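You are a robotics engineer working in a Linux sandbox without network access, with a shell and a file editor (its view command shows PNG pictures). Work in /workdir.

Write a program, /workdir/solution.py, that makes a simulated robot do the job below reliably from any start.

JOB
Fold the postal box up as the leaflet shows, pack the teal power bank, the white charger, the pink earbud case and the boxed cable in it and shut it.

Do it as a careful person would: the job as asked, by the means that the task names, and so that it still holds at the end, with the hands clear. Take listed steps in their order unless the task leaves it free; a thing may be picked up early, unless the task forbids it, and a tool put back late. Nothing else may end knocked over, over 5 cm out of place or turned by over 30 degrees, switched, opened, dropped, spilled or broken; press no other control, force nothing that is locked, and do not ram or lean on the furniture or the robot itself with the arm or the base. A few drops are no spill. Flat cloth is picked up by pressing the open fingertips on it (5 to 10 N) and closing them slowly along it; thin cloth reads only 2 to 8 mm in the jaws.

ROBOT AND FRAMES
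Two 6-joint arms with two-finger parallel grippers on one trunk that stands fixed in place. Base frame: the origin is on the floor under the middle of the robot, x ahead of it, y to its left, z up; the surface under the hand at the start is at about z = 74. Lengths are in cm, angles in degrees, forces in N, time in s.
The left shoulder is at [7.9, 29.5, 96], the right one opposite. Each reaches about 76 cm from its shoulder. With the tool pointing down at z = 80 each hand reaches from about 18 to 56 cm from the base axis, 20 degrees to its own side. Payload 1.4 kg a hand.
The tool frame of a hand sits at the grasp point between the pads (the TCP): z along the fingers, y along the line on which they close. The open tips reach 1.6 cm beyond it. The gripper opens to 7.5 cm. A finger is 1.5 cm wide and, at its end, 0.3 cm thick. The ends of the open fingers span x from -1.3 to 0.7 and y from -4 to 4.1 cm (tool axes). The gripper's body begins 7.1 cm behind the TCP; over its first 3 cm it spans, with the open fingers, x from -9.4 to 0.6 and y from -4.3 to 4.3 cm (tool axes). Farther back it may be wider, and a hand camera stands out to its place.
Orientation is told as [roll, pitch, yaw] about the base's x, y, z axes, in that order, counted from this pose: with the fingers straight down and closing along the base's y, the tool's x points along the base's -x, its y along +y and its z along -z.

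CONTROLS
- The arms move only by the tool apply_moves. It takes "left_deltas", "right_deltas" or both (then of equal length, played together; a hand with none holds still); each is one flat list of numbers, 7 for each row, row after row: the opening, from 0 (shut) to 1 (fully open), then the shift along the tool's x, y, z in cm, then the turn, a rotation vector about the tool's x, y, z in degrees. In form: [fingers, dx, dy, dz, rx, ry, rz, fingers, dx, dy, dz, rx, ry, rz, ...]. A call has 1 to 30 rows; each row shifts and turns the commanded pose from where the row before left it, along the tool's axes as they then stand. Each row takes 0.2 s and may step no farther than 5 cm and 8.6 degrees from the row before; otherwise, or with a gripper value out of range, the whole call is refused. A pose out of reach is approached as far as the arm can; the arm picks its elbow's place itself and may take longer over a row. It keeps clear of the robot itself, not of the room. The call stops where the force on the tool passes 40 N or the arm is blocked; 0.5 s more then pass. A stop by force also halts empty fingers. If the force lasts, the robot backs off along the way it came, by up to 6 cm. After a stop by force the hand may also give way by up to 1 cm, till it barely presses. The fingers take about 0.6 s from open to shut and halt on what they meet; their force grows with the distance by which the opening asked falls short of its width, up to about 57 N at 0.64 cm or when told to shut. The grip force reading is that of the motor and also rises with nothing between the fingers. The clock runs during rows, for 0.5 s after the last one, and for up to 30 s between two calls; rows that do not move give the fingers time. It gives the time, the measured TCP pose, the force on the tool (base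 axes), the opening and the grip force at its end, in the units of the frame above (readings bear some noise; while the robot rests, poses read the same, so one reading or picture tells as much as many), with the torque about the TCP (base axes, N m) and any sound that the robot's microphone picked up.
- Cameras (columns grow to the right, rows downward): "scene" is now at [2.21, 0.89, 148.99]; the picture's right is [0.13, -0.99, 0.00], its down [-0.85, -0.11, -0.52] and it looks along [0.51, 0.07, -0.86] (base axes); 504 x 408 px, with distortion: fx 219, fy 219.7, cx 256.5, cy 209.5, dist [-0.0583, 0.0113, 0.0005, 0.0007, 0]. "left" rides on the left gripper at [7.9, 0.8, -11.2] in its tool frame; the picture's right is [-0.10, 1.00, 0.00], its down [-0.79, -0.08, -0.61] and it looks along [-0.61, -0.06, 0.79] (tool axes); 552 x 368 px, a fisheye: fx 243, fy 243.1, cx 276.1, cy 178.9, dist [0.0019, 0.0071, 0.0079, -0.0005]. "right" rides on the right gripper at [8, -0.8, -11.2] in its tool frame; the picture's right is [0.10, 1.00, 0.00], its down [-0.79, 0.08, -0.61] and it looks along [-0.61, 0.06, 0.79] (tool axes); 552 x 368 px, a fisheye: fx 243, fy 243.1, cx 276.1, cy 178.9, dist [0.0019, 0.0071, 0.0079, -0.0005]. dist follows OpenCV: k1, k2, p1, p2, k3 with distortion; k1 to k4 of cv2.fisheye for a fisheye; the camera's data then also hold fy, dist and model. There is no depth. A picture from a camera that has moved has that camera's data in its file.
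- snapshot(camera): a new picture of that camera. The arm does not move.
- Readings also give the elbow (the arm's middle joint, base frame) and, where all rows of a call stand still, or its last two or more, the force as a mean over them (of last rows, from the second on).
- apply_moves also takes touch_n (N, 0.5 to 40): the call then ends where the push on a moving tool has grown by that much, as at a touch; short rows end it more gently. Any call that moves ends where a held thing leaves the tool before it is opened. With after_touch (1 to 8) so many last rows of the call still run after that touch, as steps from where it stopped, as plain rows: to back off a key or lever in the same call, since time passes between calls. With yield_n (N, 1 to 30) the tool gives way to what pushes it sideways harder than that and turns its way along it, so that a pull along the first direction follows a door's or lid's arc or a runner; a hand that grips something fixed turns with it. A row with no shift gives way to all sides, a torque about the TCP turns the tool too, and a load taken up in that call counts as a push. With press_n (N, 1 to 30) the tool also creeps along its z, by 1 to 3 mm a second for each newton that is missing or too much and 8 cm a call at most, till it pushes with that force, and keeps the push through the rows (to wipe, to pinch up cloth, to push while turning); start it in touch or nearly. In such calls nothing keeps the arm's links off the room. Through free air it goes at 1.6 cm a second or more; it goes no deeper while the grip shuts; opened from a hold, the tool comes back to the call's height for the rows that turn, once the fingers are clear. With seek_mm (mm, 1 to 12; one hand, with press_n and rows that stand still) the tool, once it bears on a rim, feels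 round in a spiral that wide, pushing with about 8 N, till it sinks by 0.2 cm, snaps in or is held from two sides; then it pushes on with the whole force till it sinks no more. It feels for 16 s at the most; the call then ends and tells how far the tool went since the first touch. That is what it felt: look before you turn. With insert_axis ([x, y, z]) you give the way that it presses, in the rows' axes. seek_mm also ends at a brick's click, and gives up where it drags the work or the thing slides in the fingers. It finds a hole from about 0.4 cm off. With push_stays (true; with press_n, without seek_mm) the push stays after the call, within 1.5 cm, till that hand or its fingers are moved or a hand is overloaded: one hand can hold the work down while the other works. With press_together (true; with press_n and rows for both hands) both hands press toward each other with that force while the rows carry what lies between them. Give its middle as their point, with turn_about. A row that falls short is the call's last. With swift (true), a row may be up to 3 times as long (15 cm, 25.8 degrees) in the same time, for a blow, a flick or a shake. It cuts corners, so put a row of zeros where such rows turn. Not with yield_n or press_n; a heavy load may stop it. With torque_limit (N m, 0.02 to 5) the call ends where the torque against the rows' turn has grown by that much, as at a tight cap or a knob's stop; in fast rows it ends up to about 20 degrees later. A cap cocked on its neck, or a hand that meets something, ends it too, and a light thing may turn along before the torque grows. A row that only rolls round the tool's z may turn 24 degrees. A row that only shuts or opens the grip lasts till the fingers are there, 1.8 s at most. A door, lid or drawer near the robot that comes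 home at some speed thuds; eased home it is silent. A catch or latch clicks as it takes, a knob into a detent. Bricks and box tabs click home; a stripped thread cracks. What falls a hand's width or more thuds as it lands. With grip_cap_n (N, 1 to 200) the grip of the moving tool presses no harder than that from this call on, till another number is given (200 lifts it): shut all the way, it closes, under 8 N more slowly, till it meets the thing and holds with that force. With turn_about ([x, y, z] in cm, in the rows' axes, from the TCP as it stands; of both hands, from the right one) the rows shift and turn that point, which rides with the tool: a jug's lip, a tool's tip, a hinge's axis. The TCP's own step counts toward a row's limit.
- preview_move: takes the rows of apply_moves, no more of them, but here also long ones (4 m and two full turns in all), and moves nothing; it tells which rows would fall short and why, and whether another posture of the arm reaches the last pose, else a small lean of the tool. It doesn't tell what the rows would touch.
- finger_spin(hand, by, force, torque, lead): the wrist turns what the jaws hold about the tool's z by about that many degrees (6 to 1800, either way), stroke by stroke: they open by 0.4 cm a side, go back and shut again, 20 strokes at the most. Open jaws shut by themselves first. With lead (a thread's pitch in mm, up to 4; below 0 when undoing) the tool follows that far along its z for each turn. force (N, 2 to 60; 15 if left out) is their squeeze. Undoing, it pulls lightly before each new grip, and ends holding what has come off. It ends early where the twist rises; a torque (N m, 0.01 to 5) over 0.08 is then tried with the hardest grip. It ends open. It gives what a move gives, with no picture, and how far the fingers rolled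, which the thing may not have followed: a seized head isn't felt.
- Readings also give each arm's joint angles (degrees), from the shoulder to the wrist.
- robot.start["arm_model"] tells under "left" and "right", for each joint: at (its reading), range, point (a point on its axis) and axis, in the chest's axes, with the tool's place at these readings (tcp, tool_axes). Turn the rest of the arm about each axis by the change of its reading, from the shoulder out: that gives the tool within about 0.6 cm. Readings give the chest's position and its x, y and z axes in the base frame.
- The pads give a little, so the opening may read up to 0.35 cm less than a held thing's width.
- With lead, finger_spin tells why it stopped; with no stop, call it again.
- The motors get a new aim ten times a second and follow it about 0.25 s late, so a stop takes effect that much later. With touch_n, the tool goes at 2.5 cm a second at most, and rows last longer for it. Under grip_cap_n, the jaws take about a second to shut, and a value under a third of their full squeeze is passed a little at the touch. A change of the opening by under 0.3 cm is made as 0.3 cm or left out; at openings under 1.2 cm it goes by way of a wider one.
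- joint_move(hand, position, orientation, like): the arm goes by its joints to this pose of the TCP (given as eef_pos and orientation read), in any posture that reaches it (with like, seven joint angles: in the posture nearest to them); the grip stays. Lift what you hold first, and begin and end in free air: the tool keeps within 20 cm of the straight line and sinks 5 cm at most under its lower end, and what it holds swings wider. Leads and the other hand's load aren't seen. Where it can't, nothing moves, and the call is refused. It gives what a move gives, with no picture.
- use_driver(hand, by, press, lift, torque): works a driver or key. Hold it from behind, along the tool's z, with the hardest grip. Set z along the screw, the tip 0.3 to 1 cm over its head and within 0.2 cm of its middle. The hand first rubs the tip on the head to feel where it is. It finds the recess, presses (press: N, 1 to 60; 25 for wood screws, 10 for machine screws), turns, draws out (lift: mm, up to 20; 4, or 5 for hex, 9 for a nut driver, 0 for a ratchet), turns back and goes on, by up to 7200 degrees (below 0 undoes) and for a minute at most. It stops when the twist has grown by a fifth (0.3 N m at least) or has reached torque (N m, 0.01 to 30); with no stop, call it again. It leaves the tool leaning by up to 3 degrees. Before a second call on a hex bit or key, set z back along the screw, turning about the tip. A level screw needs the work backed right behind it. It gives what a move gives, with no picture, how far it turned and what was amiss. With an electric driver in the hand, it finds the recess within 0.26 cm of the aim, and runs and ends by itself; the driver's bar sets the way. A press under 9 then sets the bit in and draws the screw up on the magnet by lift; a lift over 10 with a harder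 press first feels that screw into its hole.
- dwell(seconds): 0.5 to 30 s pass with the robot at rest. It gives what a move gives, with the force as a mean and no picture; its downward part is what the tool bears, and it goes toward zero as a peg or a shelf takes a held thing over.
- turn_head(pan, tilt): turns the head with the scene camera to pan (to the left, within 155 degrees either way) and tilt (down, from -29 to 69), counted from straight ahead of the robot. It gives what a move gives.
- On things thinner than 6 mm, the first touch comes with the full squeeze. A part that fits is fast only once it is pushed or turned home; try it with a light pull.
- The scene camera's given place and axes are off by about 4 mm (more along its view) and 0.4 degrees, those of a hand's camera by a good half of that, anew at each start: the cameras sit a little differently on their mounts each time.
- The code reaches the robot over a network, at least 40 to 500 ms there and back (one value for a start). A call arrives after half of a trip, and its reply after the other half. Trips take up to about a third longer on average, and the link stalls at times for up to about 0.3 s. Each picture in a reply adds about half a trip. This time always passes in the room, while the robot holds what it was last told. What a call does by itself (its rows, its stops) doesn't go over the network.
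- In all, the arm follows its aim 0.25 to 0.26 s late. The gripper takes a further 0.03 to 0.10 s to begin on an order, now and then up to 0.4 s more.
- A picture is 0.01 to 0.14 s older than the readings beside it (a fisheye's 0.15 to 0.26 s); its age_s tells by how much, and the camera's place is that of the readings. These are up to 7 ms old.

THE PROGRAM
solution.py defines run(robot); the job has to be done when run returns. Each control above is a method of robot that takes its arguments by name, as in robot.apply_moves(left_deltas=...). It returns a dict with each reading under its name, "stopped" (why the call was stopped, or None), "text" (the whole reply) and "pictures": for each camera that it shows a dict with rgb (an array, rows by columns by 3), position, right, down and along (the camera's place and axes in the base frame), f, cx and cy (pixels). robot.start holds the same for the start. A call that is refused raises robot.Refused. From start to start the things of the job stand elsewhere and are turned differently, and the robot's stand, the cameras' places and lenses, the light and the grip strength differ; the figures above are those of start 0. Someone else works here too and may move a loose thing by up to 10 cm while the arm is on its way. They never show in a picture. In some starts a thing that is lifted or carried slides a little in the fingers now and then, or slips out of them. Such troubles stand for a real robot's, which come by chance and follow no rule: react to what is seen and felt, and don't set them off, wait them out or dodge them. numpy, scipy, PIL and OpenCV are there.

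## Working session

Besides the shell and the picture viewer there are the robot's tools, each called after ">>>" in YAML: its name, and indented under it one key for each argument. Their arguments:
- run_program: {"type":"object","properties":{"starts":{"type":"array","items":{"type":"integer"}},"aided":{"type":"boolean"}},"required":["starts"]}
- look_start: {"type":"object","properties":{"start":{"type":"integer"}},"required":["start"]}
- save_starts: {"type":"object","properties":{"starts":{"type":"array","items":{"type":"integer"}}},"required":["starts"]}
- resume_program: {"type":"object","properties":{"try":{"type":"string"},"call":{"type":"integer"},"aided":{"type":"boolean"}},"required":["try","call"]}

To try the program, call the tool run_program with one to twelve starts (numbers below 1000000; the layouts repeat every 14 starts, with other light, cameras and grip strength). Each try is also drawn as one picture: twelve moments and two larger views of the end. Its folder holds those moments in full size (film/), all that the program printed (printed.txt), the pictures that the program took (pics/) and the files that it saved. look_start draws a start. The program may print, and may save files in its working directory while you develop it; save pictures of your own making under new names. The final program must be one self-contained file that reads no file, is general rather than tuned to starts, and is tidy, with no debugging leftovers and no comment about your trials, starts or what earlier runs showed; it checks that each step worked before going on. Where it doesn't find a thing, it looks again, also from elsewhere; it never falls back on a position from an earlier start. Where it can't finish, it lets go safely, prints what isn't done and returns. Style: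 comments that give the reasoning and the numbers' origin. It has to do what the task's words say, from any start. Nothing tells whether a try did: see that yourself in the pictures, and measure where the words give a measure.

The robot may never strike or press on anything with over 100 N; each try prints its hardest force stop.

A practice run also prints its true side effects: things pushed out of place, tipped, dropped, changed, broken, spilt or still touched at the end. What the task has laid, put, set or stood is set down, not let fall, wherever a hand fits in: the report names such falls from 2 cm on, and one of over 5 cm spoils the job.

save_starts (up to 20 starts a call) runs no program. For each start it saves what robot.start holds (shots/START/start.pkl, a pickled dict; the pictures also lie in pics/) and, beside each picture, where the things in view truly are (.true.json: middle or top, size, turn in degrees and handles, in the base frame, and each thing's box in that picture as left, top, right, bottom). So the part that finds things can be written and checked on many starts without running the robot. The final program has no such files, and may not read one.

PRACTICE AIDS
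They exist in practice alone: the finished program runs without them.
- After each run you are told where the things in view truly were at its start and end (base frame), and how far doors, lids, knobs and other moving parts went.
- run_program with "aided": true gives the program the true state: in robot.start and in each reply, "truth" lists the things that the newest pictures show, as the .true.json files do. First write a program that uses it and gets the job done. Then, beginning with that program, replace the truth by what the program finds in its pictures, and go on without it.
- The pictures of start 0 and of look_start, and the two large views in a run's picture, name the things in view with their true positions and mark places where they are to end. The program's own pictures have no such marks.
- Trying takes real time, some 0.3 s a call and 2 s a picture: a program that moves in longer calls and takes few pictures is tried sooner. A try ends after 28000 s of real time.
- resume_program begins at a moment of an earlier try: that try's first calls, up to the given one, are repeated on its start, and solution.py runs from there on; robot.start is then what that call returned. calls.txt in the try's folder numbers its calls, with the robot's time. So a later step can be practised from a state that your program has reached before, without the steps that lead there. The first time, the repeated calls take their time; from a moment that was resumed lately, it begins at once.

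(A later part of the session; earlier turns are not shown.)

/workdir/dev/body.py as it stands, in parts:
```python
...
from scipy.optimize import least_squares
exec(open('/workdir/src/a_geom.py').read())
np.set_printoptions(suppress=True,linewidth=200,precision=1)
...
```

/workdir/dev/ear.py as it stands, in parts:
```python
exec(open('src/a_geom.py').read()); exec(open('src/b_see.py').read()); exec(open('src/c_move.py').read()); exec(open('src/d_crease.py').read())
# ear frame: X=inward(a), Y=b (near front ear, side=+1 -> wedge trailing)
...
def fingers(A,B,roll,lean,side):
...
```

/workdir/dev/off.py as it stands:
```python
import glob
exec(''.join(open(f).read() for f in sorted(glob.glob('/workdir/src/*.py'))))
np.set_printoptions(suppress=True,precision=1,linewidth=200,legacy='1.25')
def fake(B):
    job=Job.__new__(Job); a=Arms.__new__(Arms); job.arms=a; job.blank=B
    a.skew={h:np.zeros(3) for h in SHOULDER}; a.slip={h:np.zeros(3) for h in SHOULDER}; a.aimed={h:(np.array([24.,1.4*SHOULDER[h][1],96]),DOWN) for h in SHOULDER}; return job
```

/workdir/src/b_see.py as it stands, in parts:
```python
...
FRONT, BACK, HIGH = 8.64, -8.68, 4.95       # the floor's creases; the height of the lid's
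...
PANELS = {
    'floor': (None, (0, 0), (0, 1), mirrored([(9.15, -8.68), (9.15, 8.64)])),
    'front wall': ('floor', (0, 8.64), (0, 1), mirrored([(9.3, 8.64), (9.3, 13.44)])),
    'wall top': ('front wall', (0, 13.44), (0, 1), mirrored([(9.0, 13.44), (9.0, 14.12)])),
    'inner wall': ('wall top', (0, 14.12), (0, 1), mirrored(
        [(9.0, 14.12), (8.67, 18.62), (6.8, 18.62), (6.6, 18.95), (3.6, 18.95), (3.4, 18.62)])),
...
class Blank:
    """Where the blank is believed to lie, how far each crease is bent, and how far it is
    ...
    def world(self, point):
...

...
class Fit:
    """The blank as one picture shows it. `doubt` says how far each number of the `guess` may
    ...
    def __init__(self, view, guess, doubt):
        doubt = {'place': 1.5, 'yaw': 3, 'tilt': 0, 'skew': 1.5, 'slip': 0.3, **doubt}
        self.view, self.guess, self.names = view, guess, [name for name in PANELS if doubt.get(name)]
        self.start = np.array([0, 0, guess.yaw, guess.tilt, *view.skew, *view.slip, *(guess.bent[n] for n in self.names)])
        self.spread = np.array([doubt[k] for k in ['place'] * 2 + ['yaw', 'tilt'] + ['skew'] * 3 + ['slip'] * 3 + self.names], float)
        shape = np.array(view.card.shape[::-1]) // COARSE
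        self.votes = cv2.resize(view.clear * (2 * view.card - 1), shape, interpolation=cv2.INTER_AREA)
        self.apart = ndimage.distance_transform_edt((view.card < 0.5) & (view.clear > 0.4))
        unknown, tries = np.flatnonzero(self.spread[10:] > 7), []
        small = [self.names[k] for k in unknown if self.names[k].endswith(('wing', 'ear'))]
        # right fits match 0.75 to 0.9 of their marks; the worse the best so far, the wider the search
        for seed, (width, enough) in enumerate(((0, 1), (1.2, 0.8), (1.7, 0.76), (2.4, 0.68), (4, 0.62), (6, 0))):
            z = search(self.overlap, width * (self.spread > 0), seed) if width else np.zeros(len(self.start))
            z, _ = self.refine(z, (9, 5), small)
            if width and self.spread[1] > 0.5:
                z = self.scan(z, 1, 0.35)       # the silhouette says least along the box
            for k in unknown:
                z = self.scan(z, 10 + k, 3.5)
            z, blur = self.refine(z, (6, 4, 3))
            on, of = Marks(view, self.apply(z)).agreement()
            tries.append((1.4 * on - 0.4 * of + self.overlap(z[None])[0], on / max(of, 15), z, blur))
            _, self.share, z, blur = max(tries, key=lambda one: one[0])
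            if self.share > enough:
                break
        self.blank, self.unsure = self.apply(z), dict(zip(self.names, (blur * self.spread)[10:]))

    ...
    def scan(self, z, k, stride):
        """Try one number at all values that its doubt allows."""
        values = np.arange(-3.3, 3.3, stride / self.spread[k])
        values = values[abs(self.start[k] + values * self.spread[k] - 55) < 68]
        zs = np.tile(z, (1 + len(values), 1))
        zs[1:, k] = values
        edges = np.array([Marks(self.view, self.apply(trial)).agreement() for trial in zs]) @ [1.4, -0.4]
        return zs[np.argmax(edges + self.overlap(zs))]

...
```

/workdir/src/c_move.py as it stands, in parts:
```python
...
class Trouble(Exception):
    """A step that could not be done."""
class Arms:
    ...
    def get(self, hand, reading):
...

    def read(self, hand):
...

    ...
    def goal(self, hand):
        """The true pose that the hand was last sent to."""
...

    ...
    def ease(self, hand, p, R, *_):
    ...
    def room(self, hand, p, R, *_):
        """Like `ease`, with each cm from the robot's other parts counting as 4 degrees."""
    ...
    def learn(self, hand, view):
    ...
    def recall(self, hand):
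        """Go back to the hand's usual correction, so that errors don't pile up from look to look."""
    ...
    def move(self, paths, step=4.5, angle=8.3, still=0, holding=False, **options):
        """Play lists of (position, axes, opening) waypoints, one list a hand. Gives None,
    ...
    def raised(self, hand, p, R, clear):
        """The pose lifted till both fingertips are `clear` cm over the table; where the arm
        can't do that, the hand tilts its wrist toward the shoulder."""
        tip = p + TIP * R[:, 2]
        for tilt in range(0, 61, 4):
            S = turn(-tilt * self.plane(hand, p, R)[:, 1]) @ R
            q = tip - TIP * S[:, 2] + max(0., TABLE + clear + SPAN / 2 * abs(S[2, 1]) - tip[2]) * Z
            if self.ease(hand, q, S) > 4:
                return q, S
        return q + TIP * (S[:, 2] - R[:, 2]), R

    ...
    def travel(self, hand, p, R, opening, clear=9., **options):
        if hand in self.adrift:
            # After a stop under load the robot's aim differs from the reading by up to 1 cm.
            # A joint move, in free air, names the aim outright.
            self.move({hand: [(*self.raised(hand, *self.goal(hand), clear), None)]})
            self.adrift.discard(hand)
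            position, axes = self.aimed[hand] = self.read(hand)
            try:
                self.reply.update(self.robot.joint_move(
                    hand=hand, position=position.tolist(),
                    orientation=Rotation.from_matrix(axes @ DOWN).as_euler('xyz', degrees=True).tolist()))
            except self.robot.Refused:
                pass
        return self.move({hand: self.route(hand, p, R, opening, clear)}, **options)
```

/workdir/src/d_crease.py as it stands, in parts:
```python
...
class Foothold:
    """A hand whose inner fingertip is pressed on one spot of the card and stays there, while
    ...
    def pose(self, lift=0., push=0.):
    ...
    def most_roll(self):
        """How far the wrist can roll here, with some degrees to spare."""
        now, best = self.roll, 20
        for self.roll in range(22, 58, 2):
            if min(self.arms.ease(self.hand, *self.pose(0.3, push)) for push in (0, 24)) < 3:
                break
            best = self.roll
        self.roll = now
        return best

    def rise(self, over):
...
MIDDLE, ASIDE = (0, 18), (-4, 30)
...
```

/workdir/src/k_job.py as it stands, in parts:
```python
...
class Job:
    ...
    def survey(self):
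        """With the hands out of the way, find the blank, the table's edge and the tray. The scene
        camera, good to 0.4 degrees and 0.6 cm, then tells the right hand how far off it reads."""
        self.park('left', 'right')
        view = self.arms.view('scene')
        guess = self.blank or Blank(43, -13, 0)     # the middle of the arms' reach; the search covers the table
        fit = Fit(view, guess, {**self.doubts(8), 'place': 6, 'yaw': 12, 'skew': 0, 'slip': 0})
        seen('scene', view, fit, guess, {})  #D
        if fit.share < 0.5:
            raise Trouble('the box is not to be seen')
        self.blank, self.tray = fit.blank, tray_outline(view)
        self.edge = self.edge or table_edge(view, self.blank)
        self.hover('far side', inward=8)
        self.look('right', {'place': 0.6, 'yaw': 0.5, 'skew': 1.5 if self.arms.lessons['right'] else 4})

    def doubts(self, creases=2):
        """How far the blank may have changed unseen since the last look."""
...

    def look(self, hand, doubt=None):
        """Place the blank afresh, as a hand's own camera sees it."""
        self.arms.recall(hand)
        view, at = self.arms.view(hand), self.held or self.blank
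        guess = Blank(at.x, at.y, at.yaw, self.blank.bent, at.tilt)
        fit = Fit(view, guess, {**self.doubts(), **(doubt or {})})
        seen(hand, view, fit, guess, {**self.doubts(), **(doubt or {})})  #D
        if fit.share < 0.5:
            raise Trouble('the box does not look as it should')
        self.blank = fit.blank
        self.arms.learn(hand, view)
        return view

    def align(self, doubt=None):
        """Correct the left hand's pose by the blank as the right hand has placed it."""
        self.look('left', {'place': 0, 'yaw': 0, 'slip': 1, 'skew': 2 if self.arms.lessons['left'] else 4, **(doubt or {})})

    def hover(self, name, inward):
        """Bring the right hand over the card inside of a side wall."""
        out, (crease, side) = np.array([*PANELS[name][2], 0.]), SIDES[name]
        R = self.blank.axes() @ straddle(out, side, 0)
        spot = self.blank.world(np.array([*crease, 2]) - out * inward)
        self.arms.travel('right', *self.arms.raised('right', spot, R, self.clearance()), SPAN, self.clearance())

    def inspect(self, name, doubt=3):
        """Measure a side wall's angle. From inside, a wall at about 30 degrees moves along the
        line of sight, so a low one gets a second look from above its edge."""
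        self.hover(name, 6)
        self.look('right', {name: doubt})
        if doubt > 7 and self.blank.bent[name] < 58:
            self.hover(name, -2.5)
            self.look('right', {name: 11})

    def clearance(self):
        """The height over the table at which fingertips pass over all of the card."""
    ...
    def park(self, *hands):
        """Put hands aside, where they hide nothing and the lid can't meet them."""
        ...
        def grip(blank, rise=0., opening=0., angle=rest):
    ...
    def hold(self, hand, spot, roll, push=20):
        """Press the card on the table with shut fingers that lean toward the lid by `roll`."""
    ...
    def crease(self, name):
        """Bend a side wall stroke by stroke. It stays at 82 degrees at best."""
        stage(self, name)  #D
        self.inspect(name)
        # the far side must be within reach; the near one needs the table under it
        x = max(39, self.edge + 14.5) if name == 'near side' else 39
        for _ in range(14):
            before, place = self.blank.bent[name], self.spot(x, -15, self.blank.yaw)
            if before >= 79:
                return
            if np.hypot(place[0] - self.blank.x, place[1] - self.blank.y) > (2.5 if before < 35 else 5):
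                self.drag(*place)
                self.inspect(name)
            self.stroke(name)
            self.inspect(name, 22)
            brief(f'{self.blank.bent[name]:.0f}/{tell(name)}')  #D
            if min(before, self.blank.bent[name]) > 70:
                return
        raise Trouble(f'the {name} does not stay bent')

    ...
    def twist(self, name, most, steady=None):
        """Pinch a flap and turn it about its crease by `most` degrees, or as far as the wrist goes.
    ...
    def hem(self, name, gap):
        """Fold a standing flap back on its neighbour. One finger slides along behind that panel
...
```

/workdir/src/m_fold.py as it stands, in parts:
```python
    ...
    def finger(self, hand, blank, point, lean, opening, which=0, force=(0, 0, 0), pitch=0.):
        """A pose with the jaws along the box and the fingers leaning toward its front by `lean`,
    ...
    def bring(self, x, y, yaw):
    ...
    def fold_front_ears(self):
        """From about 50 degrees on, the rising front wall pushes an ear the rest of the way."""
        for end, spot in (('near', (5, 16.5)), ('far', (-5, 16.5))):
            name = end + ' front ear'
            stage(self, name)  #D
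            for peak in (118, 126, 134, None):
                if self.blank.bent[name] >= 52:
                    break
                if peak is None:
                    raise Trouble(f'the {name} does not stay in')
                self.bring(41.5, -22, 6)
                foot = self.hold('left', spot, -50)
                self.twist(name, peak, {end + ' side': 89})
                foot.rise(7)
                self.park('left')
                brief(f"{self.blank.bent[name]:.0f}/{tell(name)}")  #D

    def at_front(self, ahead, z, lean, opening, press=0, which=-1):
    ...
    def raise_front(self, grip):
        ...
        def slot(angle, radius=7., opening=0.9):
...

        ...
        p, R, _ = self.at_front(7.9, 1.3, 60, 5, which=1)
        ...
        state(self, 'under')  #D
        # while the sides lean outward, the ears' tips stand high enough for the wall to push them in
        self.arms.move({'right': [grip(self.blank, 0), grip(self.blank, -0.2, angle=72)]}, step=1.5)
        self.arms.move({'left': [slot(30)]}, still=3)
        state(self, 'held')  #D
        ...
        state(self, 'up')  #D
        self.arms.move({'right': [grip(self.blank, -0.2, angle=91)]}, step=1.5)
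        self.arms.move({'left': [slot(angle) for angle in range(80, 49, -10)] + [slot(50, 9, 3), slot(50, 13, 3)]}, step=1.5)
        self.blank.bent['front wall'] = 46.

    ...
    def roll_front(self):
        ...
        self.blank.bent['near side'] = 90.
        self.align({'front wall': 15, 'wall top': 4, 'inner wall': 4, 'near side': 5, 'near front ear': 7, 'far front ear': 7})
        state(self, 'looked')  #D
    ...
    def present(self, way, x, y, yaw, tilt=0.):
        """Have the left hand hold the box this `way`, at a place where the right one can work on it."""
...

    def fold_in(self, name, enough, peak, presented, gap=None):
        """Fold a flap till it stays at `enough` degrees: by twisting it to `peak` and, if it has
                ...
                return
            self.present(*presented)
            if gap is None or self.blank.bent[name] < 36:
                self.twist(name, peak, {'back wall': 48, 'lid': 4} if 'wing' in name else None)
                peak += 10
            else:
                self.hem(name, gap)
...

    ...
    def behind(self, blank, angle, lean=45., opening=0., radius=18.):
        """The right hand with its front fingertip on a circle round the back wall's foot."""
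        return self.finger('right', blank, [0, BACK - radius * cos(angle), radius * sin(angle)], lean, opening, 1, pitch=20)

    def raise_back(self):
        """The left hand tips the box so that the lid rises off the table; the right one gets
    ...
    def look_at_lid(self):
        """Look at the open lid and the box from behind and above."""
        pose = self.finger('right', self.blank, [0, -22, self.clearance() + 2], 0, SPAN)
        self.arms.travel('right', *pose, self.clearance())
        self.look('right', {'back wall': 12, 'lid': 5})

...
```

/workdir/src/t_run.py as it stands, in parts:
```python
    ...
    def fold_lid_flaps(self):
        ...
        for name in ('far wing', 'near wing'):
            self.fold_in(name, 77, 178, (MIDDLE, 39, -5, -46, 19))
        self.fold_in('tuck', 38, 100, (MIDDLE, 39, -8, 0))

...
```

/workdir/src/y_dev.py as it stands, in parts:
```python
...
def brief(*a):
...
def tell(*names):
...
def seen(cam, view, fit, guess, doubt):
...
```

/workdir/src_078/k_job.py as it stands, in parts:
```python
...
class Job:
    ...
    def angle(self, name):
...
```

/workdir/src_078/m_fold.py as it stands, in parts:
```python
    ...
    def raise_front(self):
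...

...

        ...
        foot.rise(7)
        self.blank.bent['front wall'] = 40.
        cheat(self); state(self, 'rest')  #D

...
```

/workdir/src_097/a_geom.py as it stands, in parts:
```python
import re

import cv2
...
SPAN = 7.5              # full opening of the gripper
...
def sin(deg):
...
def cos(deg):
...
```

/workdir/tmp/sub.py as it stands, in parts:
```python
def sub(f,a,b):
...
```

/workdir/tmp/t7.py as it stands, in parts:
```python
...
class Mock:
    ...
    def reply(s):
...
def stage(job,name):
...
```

```bash
cd /workdir; cat src/p_pack.py; cat dev/mock.py
```

```text
    # ------------------------------------------------------------ packing

    def support(self, point):
        """The height of what a thing at this place lies on."""
        if abs(self.blank.local(point)[:2]).max() < 9:
            return TABLE + CARD
        return TABLE + TRAY * (cv2.pointPolygonTest(np.float32(self.tray), np.float32(point[:2]), True) > -1)

    def over(self, foot, heading, rise, pitch=20):
        """The left hand with its jaws across a heading and its fingertips `rise` cm above where
        they grip a thing. The wedge-shaped fingers fit between the walls best when pitched."""
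        R = about(Z, heading - 180) @ about(-Y, pitch) @ DOWN
        return foot + (0.55 + rise) * Z - TIP * R[:, 2], R

    def handy(self, foot, heading):
        """How much room the arm has for gripping at a place, and the better of the two headings."""
        return max((min(self.arms.room('left', *self.over(foot, way, rise)) for rise in (0, HOVER)), way) for way in (heading, heading + 180))

    def packed(self, name, foot, heading):
        """Whether a thing lies in the box, clear of where the wings and the tuck flap come down."""
        length, width, _, cut = ITEMS[name][0]
        corners = np.array([(a * (length - cut), b * (width - cut), 0) for a in (-0.5, 0.5) for b in (-0.5, 0.5)])
        u, v, _ = self.blank.local(foot + corners @ about(Z, heading).T).T
        return abs(u).max() < 8.5 and -8.4 < v.min() and v.max() < 7.3

    def take_stock(self):
        """Where the things are that aren't packed yet. Looks into the box, then over the tray and,
        while something is missing, from elsewhere."""
        def note(view, near):
            for name in ITEMS:
                places[name] = places.get(name) or find_item(view, name, near, self.support)
                itemnote(self, name, places[name], view)  #D

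        places, middle = {}, self.blank.world([0, 0, 0])
        pose = self.over(self.blank.world([-4, 0, 0]), self.blank.yaw + 180, 0, 10)
        self.arms.travel('left', *self.arms.raised('left', *pose, 15), SPAN, 12)
        note(self.look('left'), [middle[:2]])
        centre, sides, angle = cv2.minAreaRect(np.float32(self.tray))
        tray, across = np.array([*centre, TABLE]), angle + 90 * (sides[0] > sides[1])
        everywhere = np.vstack([self.tray[::5], np.linspace(tray, middle, 5)[:, :2]])
        for spot in (tray, None, (tray + middle) / 2, tray + 10 * Y):
            if all(places.values()):
                break
            if spot is None:
                self.park('left')
            else:
                spot = spot + 4 * unit((SHOULDER['left'] - spot) * [1, 1, 0])
                pose = self.over(spot, self.handy(spot, across)[1], 0)
                self.arms.travel('left', *self.arms.raised('left', *pose, 14), SPAN, 12)
            note(self.arms.view('scene' if spot is None else 'left'), everywhere)
        return {name: place for name, place in places.items() if place is None or not self.packed(name, *place)}

    def home_in(self, name, place, pose_for):
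        """Bring the left hand over a thing, and look till it lies where it is expected: it may
        have been moved meanwhile. Gives its place, or None if it has gone."""
        for _ in range(4):
            pose = pose_for(*place)
            if pose is None:
                return None
            self.arms.travel('left', *pose, HOVER)
            view = self.arms.view('left')
            was, place = place[0], find_item(view, name, [place[0][:2]], self.support)
            itemnote(self, name, place, view)  #D
            if place is None or np.linalg.norm(place[0] - was) < 1.2:
                return place
        return None

    def draw_nearer(self, name, place):
        """Hook a leaning finger over a thing's far top edge and slide it toward the shoulder."""
        length, width, height, _ = ITEMS[name][0]

        def hooked(foot, heading):
            out, depth = max(((about(Z, heading + a)[:, 0], width if a % 180 else length) for a in range(0, 360, 90)),
                             key=lambda way: way[0] @ (foot - SHOULDER['left']))
            hook = foot + (height - 0.6) * Z + (depth / 2 + 1.2) * out
            poses = [(hook - TIP * R[:, 2], R) for lean in (50, 57, 64) for side in (1, -1) for R in [straddle(out, side, lean)]]
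            return max(poses, key=lambda pose: min(8, *(self.arms.ease('left', pose[0] + up * Z, pose[1]) for up in (0, 3)))) + (out,)

        place = self.home_in(name, place, lambda *place: (hooked(*place)[0] + 3 * Z, hooked(*place)[1], 0))
        if place is None:
            return
        p, R, out = hooked(*place)
        # a grip from above reaches about 52 cm from the shoulder
        far = np.clip(np.linalg.norm((place[0] - SHOULDER['left'])[:2]) - 46, 3, 16)
        lag = self.arms.settle('left', p + 2 * Z, R, 0)
        path = [(*pushing('left', p - d * out + lag, R, p - d * out + TIP * R[:, 2], -9 * Z), 0) for d in np.linspace(0, far, 5)]
        self.arms.move({'left': [(p + lag, R, 0)] + path}, step=0.8)
        self.arms.move({'left': [(p - (far - 1) * out + 5 * Z, R, 0)]}, step=2)
        brief('hook')  #D

    def has(self, name):
        return abs(self.arms.get('left', 'gripper_width') - ITEMS[name][0][1] + 0.15) < 0.6

    def pick(self, name, place):
        """Grip a thing across its width and lift it. Gives whether the hand has it."""
        def above(foot, heading):
            room, heading = self.handy(foot, heading)
            return (*self.over(foot, heading, HOVER), SPAN) if room > 3 else None

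        place = self.home_in(name, place, above)
        if place is None:
            return False
        foot, heading = place[0], self.handy(*place)[1]
        opening = min(SPAN, ITEMS[name][0][1] + (1.4 if self.support(foot) == TABLE + CARD else 2.2))
        lag = self.arms.settle('left', *self.over(foot, heading, 3), opening)
        p, R = self.over(foot, heading, 0)
        self.arms.move({'left': [(p + lag, R, opening)]}, step=0.8, touch_n=14)
        if self.arms.true('left')[0][2] < p[2] + 0.9:
            self.arms.shift('left', 0, 0, still=6, grip_cap_n=SQUEEZE)
        if not self.has(name):
            self.open_and_rise(opening)
            return False
        self.arms.shift('left', 3 * Z, step=1.5, holding=True)
        return self.has(name)

    def open_and_rise(self, opening):
        self.arms.shift('left', 0, opening, still=3)
        self.arms.shift('left', HOVER * Z, step=1.5)
        self.arms.shift('left', 0, SPAN, grip_cap_n=200)

    def stow(self, name):
        """Set the thing in the left hand down at its place in the box."""
        u, v, facing = ITEMS[name][1]
        heading = self.handy(self.blank.world([u, v, CARD]), facing + self.blank.yaw)[1]
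        self.arms.travel('left', *self.over(self.blank.world([u, v, CARD]), heading, HOVER + 1), 0, HOVER + 1.8, holding=True)
        if self.has(name):
            self.look('left')
            # if it has slid in the fingers and meets a wall, try nearer to the middle
            for share in (1, 0.7, 0.4):
                slot = self.blank.world([share * u, share * v, CARD])
                lag = self.arms.settle('left', *self.over(slot, heading, HOVER), 0, holding=True)
                p, R = self.over(slot, heading, -0.1)
                self.arms.move({'left': [(p + lag, R, 0)]}, step=0.8, touch_n=12, holding=True)
                if self.arms.true('left')[0][2] < p[2] + 2.6 or not self.has(name):
                    break
        self.open_and_rise(ITEMS[name][0][1] + 0.8)

    def pack(self):
        """Near things go first, which clears the way for sliding the far ones within reach."""
        self.set_down()
        self.park('right')
        for _ in range(16):
            stage(self, 'stock')  #D
            places = self.take_stock()
            if not places:
                return
            found = [name for name in places if places[name]]
            if not found:
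                raise Trouble(f'the {next(iter(places))} is not to be seen')
            name = min(found, key=lambda name: np.linalg.norm(places[name][0] - SHOULDER['left']))
            brief(name[:4])  #D
            if self.handy(*places[name])[0] < 5:
                self.draw_nearer(name, places[name])
            elif self.pick(name, places[name]):
                self.stow(name)
                brief('in')  #D
            else:
                self.arms.shift('left', 0, SPAN, grip_cap_n=200)
        raise Trouble('the things do not get into the box')
"""Runs the job against an ideal robot, with looks that give the nominal outcome; reports tight poses."""
import sys,inspect,os
exec(open('/workdir/dev/off.py').read()); os.chdir('/workdir/tmp')
DEV.update(loud=False,draw=False); EDGE=float(sys.argv[1]); TRAYY=float(sys.argv[2]) if len(sys.argv)>2 else 20
class Mock:
    class Refused(Exception): pass
    def __init__(s):
        s.pose={'left':(np.array([33.,21,95]),DOWN),'right':(np.array([32.,-8,95]),DOWN)}; s.w={'left':7.5,'right':7.5}; s.start=s.reply(); s.time=0; s.stop=.8
    def reply(s):
        d={'stopped':None,'text':'heard: click'}
        for h,(p,R) in s.pose.items():
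            d.update({h+'_eef_pos':p,h+'_orientation':Rotation.from_matrix(R@DOWN).as_euler('xyz',degrees=True),h+'_gripper_width':max(s.w[h],.8*(h=='left')),h+'_grip_force':0,h+'_ft_force':Z*18,h+'_ft_torque':0*Z})
        return d
    def apply_moves(s,**k):
        n=len(k.get('left_deltas') or k['right_deltas'])//7; s.time+=.2*n+.8
        for i in range(n):
            for h in s.pose:
                if h+'_deltas' in k:
                    r=np.array(k[h+'_deltas'][7*i:7*i+7]); p,R=s.pose[h]; s.pose[h]=(p+R@r[1:4],R@turn(r[4:])); s.w[h]=r[0]*7.5
            for h,o in (('left','right'),('right','left')):
                if h+'_deltas' in k:
                    e,g=ease(h,*s.pose[h]),4*gap(balls(h,*s.pose[h]),balls(o,*s.pose[o]))
                    key=(STAGE[0],h,'<'.join(f'{f.function}' + f':{f.lineno}'*(j==0) for j,f in enumerate([f for f in inspect.stack(0)[3:8] if f.function not in ('move','travel','settle','shift','f')][:2])))
                    if min(e,g)<3: TIGHT[key]=min(TIGHT.get(key,(9,)),(round(min(e,g)),'ease' if e<g else 'gap'))
        return s.reply()
    def __getattr__(s,k): return lambda **kw:s.reply()
TIGHT={}; STAGE=['']
def stage(job,name):
    if name!='bring': STAGE[0]=name
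def lidstate(*a): pass
def finale(job): print('calls',job.robot.calls,'time',round(job.robot.r.time))
def look(self,hand,doubt=None):
    at=self.held or self.blank; self.blank=Blank(at.x,at.y,at.yaw,self.blank.bent,at.tilt)
    if (doubt or {}).get('tuck')==25: self.blank.bent.update(tuck=88,lid=90,**{'back wall':90})
def survey(self):
    self.park('left','right'); self.blank=Blank(max(44,EDGE+14),-13,5); self.edge=EDGE
    c=np.array([[33,TRAYY-7],[65,TRAYY-7],[65,TRAYY+7],[33,TRAYY+7]]); self.tray=np.linspace(c,np.roll(c,-1,axis=0),30,axis=1).reshape(-1,2); self.hover('far side',8)
def stroke(self,name): self.blank.bent[name]=79.
WHERE={n:[np.array([x,TRAYY,74.7]),90] for n,x in zip(ITEMS,(60,53,46,38))}
def find_item(view,name,near,support): return WHERE[name] if distance.cdist([WHERE[name][0][:2]],near).min()<13 else None
def itemnote(*a): pass
Job.look,Job.survey,Job.stroke=look,survey,stroke; Arms.view=lambda s,c:None; Job.has=lambda s,n:True
_st,_dn=Job.stow,Job.draw_nearer
def stow(s,n): _st(s,n); u,v,f=ITEMS[n][1]; WHERE[n]=[s.blank.world([u,v,CARD]),f+s.blank.yaw]
def dn(s,n,p): _dn(s,n,p); WHERE[n][0]=WHERE[n][0]-8*X
Job.stow,Job.draw_nearer=stow,dn
OPTIONS=dict(loud=False,maxsetbacks=0)
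try: run(Mock())
finally:
    for k,v in TIGHT.items(): print(*k,v)
```

```bash
cd /workdir; sed -i 's/if min(e,g)<3: TIGHT/if min(e,g)<float(os.environ.get("M",3)): TIGHT/' dev/mock.py; M=8 python dev/mock.py 27 20 2>&1 | tail -40
```

```text
79/? 79/? p 65/? 65/? p clicks 8 90/?,?,? 53/? 88/? 53/? 88/? 35,7/?,? 103/? 103/? 53/? boxe in pink in whit in teal hook teal in ajar 0,88/?,?,? calls 267 time 552
The box is folded, packed and shut.
far front ear right twist:1200<fold_front_ears (5, 'ease')
far front ear right twist:1201<fold_front_ears (5, 'ease')
far back ear left take_front:1381<present (8, 'gap')
far back ear left take_front:1382<present (8, 'gap')
far back ear left carry:1408<present (8, 'gap')
near back ear right park:1049<present (5, 'gap')
back right raise_back:1458<fold_back (4, 'ease')
back right raise_back:1460<fold_back (5, 'ease')
back right raise_back:1466<fold_back (6, 'ease')
back right look_at_lid:1474<raise_back (8, 'ease')
far wing right twist:1189<fold_in (4, 'ease')
near wing right twist:1189<fold_in (8, 'ease')
tuck right park:1049<present (4, 'ease')
shut right swing_lid:1495<shut (5, 'ease')
```

```bash
cd /workdir; cat > tmp/t3.py <<'E'
exec(open('/workdir/dev/off.py').read())
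res=[]
for x,y,yaw in [(41,-12,0),(39,-12,0),(39,-9,0),(39,-6,0),(41,-9,0),(41,-9,-8),(41,-9,8),(39,-9,-8),(39,-9,-15),(41,-12,-10),(41,-12,-20)]:
  for pitch in (10,20,30):
    for L in (45,55):
        B=Blank(x,y,yaw); job=fake(B)
        def behind(angle,lean,radius): return job.finger('right', B, [0, BACK - radius * cos(angle), radius * sin(angle)], lean, 0, 1, pitch=pitch)
        low=[job.arms.room('right',*behind(a,L,r)) for a,r in ((10,27.5),(3,27.5),(3,22.5),(25,26))]
        arc=[job.arms.room('right',*behind(a,np.interp(a,[45,80],[L,45]),22.7)) for a in range(18,109,10)]
        print(x,y,yaw,pitch,L,np.round(low).astype(int),np.round(arc).astype(int)) if pitch==20 or (x,y,yaw)==(41,-12,0) else 0
E
python tmp/t3.py
```

```text
41 -12 0 10 45 [ 3  6 20  3] [15 12 11 11 12 16 20 27 35 43]
41 -12 0 10 55 [-19  -1   5 -11] [ 1  0  0  3  8 14 20 27 35 43]
41 -12 0 20 45 [20 23 34 19] [30 28 26 27 29 32 38 43 46 49]
41 -12 0 20 55 [ 4  6 23  6] [18 17 17 20 25 31 38 43 46 49]
41 -12 0 30 45 [28 28 28 31] [28 30 36 36 37 39 42 45 50 49]
41 -12 0 30 55 [22 25 28 24] [28 28 28 28 31 36 41 45 50 49]
39 -12 0 20 45 [21 24 26 19] [27 28 26 27 28 32 37 43 46 49]
39 -12 0 20 55 [ 6  8 23  7] [18 17 17 19 25 31 37 43 46 49]
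39 -9 0 20 45 [26 26 26 26] [27 31 33 33 35 38 42 45 48 52]
39 -9 0 20 55 [14 17 26 15] [26 25 25 27 32 37 42 45 48 52]
39 -6 0 20 45 [26 26 26 32] [27 31 39 40 41 42 44 48 51 55]
39 -6 0 20 55 [23 26 26 23] [26 29 31 31 34 38 44 48 51 55]
41 -9 0 20 45 [28 31 34 26] [35 35 33 33 35 39 43 45 48 52]
41 -9 0 20 55 [13 16 32 15] [26 25 25 28 33 37 42 45 48 52]
41 -9 -8 20 45 [11 11 14 21] [15 22 32 40 41 43 46 49 53 55]
41 -9 -8 20 55 [10 10 13 17] [13 18 27 31 35 39 45 49 53 55]
41 -9 8 20 45 [11 14 30 12] [24 22 21 22 24 28 33 40 44 47]
41 -9 8 20 55 [-13  -1  14  -3] [10 10 11 14 20 27 33 40 44 47]
39 -9 -8 20 45 [ 3  3  6 15] [ 7 16 27 38 38 40 44 49 51 51]
39 -9 -8 20 55 [ 2  2  5 11] [ 5 12 22 31 34 39 44 49 51 51]
39 -9 -15 20 45 [-12 -12 -12   9] [-6  8 22 23 25 30 37 45 45 46]
39 -9 -15 20 55 [-12 -12 -12   4] [-12   3  16  23  24  29  37  45  45  46]
41 -12 -10 20 45 [ 5  5  9 17] [10 18 29 39 40 42 44 47 51 53]
41 -12 -10 20 55 [ 5  4  8 13] [ 8 14 24 32 34 38 43 47 51 53]
41 -12 -20 20 45 [-12 -12 -12   9] [-6  8 22 24 26 31 39 45 46 47]
41 -12 -20 20 55 [-12 -12 -12   4] [-12   3  16  24  25  30  38  45  46  47]
```

```bash
cd /workdir; cat > tmp/t4.py <<'E'
exec(open('/workdir/dev/off.py').read())
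DEV.update(dry=True,loud=False)
import os; os.chdir('/workdir/tmp')
for x,y,yaw in [(41.5,-22,6),(40,-22,0),(39,-22,6),(39,-24,10),(40,-18,0),(40,-14,1),(39,-18,6),(39,-22,15),(39,-26,0),(41.5,-26,6)]:
    s=''
    for end, spot in (('near', (5, 16.5)), ('far', (-5, 16.5))):
        B=Blank(x,y,yaw); B.bent.update({'near side':78,'far side':78}); job=fake(B)
        foot=Foothold(job.arms,'left',B,spot,Y,1,0.,-50); p,R,_=foot.pose(0,20); job.arms.aimed['left']=(p,R)
        name=end+' front ear'
        t=job.twist(name,100,{end+' side':89}); t2=job.twist(name,118,{end+' side':89}); B.bent[name]=52
        s+=f" | {end} L{job.arms.ease('left',*foot.pose()):.0f} {t} {t2} hem {job.hem(name,1.15)}"
    print(x,y,yaw,s)
E
python tmp/t4.py
```

```text
41.5 -22 6  | near L48 (100, (1, 10), 12) (118, (1, 10), 12) hem ((1, 0), 18) | far L52 (100, (-1, 0), 9) (118, (-1, 0), 9) hem ((1, -20), 3)
40 -22 0  | near L45 (100, (1, 0), 12) (118, (1, 0), 12) hem ((1, 0), 16) | far L48 (100, (-1, 0), 8) (118, (-1, 0), 8) hem ((1, -20), 11)
39 -22 6  | near L49 (100, (1, 10), 12) (118, (1, 10), 12) hem ((1, -20), 9) | far L53 (100, (-1, 0), 9) (118, (-1, 0), 9) hem ((1, -20), 14)
39 -24 10  | near L53 (100, (1, -10), 10) (118, (1, -10), 10) hem ((1, -20), 7) | far L51 (100, (-1, 0), 8) (118, (-1, 0), 9) hem ((1, -10), 9)
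40 -18 0  | near L43 (100, (1, 0), 12) (118, (1, 0), 12) hem ((1, 0), 16) | far L45 (54, (1, -10), 5) (54, (1, -10), 4) hem ((1, -20), 5)
40 -14 1  | near L41 (100, (1, 0), 12) (118, (1, 0), 12) hem ((1, 0), 15) | far L43 (54, (1, -10), 8) (54, (1, -10), 8) hem ((1, -20), -5)
39 -18 6  | near L46 (100, (1, 10), 12) (118, (1, 10), 12) hem ((1, -20), 9) | far L48 (100, (-1, 0), 7) (118, (-1, 0), 7) hem ((1, -20), 10)
39 -22 15  | near L56 (100, (1, -10), 7) (118, (1, -10), 7) hem ((-1, 0), 8) | far L44 (100, (-1, 0), 8) (118, (-1, 0), 8) hem ((1, -20), 12)
39 -26 0  | near L47 (100, (1, 10), 12) (118, (1, 10), 12) hem ((1, 0), 12) | far L51 (100, (-1, 0), 10) (118, (-1, 0), 10) hem ((1, -20), 16)
41.5 -26 6  | near L50 (100, (1, 10), 12) (118, (1, 10), 12) hem ((1, 0), 18) | far L55 (100, (-1, 0), 9) (118, (-1, 0), 9) hem ((1, -20), 7)
```

```bash
cd /workdir; cp -r src src_102; grep -h "STOP twist" runs/102_start*/detail.txt | cut -c1-200; cat > tmp/ed.py <<'E'
exec(open('tmp/sub.py').read())
sub('a_geom.py', "import re\n", "import copy\nimport re\n")
sub('b_see.py', "self.view, self.guess, self.names = view, guess,", "view = copy.copy(view)      # the fit corrects its pose\n        self.view, self.guess, self.names = view, guess,")
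sub('b_see.py', "_, self.share, z, blur = max(tries, key=lambda one: one[0])", "self.score, self.share, z, blur = max(tries, key=lambda one: one[0])")
sub('b_see.py', """        \"\"\"Try one number at all values that its doubt allows.\"\"\"
        values = np.arange(-3.3, 3.3, stride / self.spread[k])
""", """        \"\"\"Try one number at all values that its doubt allows: a flap that was just worked on, at any angle.\"\"\"
        most = 3.3 if self.spread[k] < 15 else 9
        values = np.arange(-most, most, stride / self.spread[k])
""")
sub('k_job.py', """    def look(self, hand, doubt=None):
        \"\"\"Place the blank afresh, as a hand's own camera sees it.\"\"\"
        self.arms.recall(hand)
        view, at = self.arms.view(hand), self.held or self.blank
        guess = Blank(at.x, at.y, at.yaw, self.blank.bent, at.tilt)
        fit = Fit(view, guess, {**self.doubts(), **(doubt or {})})
        seen(hand, view, fit, guess, {**self.doubts(), **(doubt or {})})  #D
        if fit.share < 0.5:
            raise Trouble('the box does not look as it should')
        self.blank = fit.blank
        self.arms.learn(hand, view)
        return view

    def align(self, doubt=None):
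        \"\"\"Correct the left hand's pose by the blank as the right hand has placed it.\"\"\"
        self.look('left', {'place': 0, 'yaw': 0, 'slip': 1, 'skew': 2 if self.arms.lessons['left'] else 4, **(doubt or {})})
""", """    def look(self, hand, doubt=None, states=({},)):
        \"\"\"Place the blank afresh, as a hand's own camera sees it. Where some creases may be in
        quite different `states`, each gets a fit of its own.\"\"\"
        self.arms.recall(hand)
        view, at, doubt = self.arms.view(hand), self.held or self.blank, {**self.doubts(), **(doubt or {})}
        fits = [Fit(view, Blank(at.x, at.y, at.yaw, {**self.blank.bent, **state}, at.tilt), doubt) for state in states]
        fit = max(fits, key=lambda fit: fit.score)
        seen(hand, fit.view, fit, fit.guess, doubt)  #D
        if fit.share < 0.5:
            raise Trouble('the box does not look as it should')
        self.blank = fit.blank
        self.arms.learn(hand, fit.view)
        return fit.view

    def align(self, doubt=None, states=({},)):
        \"\"\"Correct the left hand's pose by the blank as the right hand has placed it.\"\"\"
        self.look('left', {'place': 0, 'yaw': 0, 'slip': 1, 'skew': 2 if self.arms.lessons['left'] else 4, **(doubt or {})}, states)
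""")
sub('k_job.py', "seen('scene', view, fit, guess, {})", "seen('scene', fit.view, fit, guess, {})")
sub('k_job.py', """    def hover(self, name, inward):
        \"\"\"Bring the right hand over the card inside of a side wall.\"\"\"
""", """    def hover(self, name, inward, ahead=0.):
        \"\"\"Bring the right hand over the card inside of a side wall.\"\"\"
""")
sub('k_job.py', "np.array([*crease, 2]) - out * inward)", "np.array([*crease, 2]) - out * inward + ahead * Y)")
sub('k_job.py', """        \"\"\"Measure a side wall's angle. From inside, a wall at about 30 degrees moves along the
        line of sight, so a low one gets a second look from above its edge.\"\"\"
        self.hover(name, 6)
        self.look('right', {name: doubt})
        if doubt > 7 and self.blank.bent[name] < 58:
            self.hover(name, -2.5)
""", """        \"\"\"Measure a side wall's angle. The edge of a low wall moves along the line of sight, so
        that gets a second look, from where its front ear's tip shows between the fingers.\"\"\"
        self.hover(name, 6)
        self.look('right', {name: doubt})
        if doubt > 7 and self.blank.bent[name] < 58:
            self.hover(name, -2.5, 4)
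""")
sub('k_job.py', """        # the far side must be within reach; the near one needs the table under it
        x = max(39, self.edge + 14.5) if name == 'near side' else 39
        for _ in range(14):
            before, place = self.blank.bent[name], self.spot(x, -15, self.blank.yaw)
            if before >= 79:
                return
            if np.hypot(place[0] - self.blank.x, place[1] - self.blank.y) > (2.5 if before < 35 else 5):
""", """        x = 39      # within easy reach
        if name == 'near side':
            # the outer finger has to come down either on the table or well clear of it
            flush = self.edge + self.blank.x - self.blank.world([-14, -4, 0])[0]
            x = max(x, flush + 2.4) if flush < 38.5 else flush - 2.8
        for _ in range(14):
            before, place = self.blank.bent[name], self.spot(x, -15, self.blank.yaw)
            if before >= 79:
                return
            if np.hypot(place[0] - self.blank.x, (place[1] - self.blank.y) / 2) > (1.5 if before < 25 and x != 39 else 2.5):
""")
sub('d_crease.py', "for push in (0, 24)) < 3:", "for push in (0, 24)) < 7:")
sub('c_move.py', "if self.ease(hand, q, S) > 4:", "if self.ease(hand, q, S) > 7:")
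sub('c_move.py', """        if hand in self.adrift:
            # After a stop under load the robot's aim differs from the reading by up to 1 cm.
            # A joint move, in free air, names the aim outright.
            self.move({hand: [(*self.raised(hand, *self.goal(hand), clear), None)]})
            self.adrift.discard(hand)
            position, axes = self.aimed[hand] = self.read(hand)
            try:
                self.reply.update(self.robot.joint_move(
                    hand=hand, position=position.tolist(),
""", """        # After a stop under load the robot's aim differs from the reading by up to 1 cm.
        # A joint move, in free air, names the aim outright.
        if hand in self.adrift and not self.move({hand: [(*self.raised(hand, *self.goal(hand), clear), None)]}):
            self.adrift.discard(hand)
            position, axes = self.aimed[hand] = self.read(hand)
            try:
                self.reply.update(self.robot.joint_move(
                    hand=hand, position=position.tolist(), like=self.get(hand, 'joint angles').tolist(),
""")
sub('m_fold.py', """        \"\"\"From about 50 degrees on, the rising front wall pushes an ear the rest of the way.\"\"\"
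        for end, spot in (('near', (5, 16.5)), ('far', (-5, 16.5))):
            name = end + ' front ear'
            stage(self, name)  #D
            for peak in (118, 126, 134, None):
                if self.blank.bent[name] >= 52:
                    break
                if peak is None:
                    raise Trouble(f'the {name} does not stay in')
                self.bring(41.5, -22, 6)
                foot = self.hold('left', spot, -50)
                self.twist(name, peak, {end + ' side': 89})
                foot.rise(7)
                self.park('left')
                brief(f"{self.blank.bent[name]:.0f}/{tell(name)}")  #D
""", """        \"\"\"An ear that isn't square would catch on the rising wall and spread its side.\"\"\"
        for end, spot in (('near', (5, 16.5)), ('far', (-5, 16.5))):
            if self.blank.bent[end + ' front ear'] < 82:
                self.bring(40, -23, 3)
                foot = self.hold('left', spot, -50)
                self.fold_in(end + ' front ear', 82, 100, gap=1.15, steady={end + ' side': 89})
                foot.rise(7)
                self.park('left')
""")
sub('m_fold.py', """    def fold_in(self, name, enough, peak, presented, gap=None):""", """    def fold_in(self, name, enough, peak, presented=None, gap=None, steady=None):""")
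sub('m_fold.py', """            self.present(*presented)
            if gap is None or self.blank.bent[name] < 36:
                self.twist(name, peak, {'back wall': 48, 'lid': 4} if 'wing' in name else None)
                peak += 10
""", """            if presented:
                self.present(*presented)
            if gap is None or self.blank.bent[name] < 36:
                self.twist(name, peak, steady)
                peak += 10 * (self.blank.bent[name] > 20)
""")
sub('m_fold.py', "f\"{self.blank.bent[name]:.0f}/{tell(name)}\")  #D\n        if self.blank.bent[name] < enough:", "f\"{self.blank.bent[name]:.0f}/{tell(name, *[PANELS[name][0]] * ('front' in name))}\")  #D\n        if self.blank.bent[name] < enough:")
sub('t_run.py', "(MIDDLE, 39, -5, -46, 19))", "(MIDDLE, 39, -5, -46, 19), steady={'back wall': 48, 'lid': 4})")
sub('m_fold.py', """        # while the sides lean outward, the ears' tips stand high enough for the wall to push them in
        self.arms.move({'right': [grip(self.blank, 0), grip(self.blank, -0.2, angle=72)]}, step=1.5)
""", """        self.arms.move({'right': [grip(self.blank, 0), grip(self.blank, -0.2, angle=91)]}, step=1.5)
""")
sub('m_fold.py', """        self.arms.move({'right': [grip(self.blank, -0.2, angle=91)]}, step=1.5)
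        self.arms.move({'left': [slot(angle) for angle in range(80, 49""", """        self.arms.move({'left': [slot(angle) for angle in range(80, 49""")
sub('m_fold.py', "self.blank.bent['front wall'] = 46.", "self.blank.bent['front wall'] = 40.")
sub('m_fold.py', "'near side': 5, 'near front ear': 7, 'far front ear': 7})", "'near side': 5, 'far side': 4})")
sub('m_fold.py', "opening, 1, pitch=20)\n\n    def raise_back", "opening, 1, pitch=26)\n\n    def raise_back")
sub('m_fold.py', """        pose = self.finger('right', self.blank, [0, -22, self.clearance() + 2], 0, SPAN)
        self.arms.travel('right', *pose, self.clearance())
""", """        p, R, _ = self.finger('right', self.blank, [0, -22, 0], 0, SPAN)
        self.arms.travel('right', *self.arms.raised('right', p, R, self.clearance() + 2), SPAN, self.clearance())
""")
E
python tmp/ed.py; grep -n "unsure" src/*.py
```

```text
   STOP twist<fold_front_ears<run right hand OOR: row 9 (row 9: joint 4 at its end ; short by 0.7 cm and 6.0 degrees)
   STOP twist<fold_front_ears<run right hand OOR: row 9 (row 9: joint 4 at its end ; short by 0.7 cm and 6.0 degrees)
src/b_see.py:350:        self.blank, self.unsure = self.apply(z), dict(zip(self.names, (blur * self.spread)[10:]))
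```

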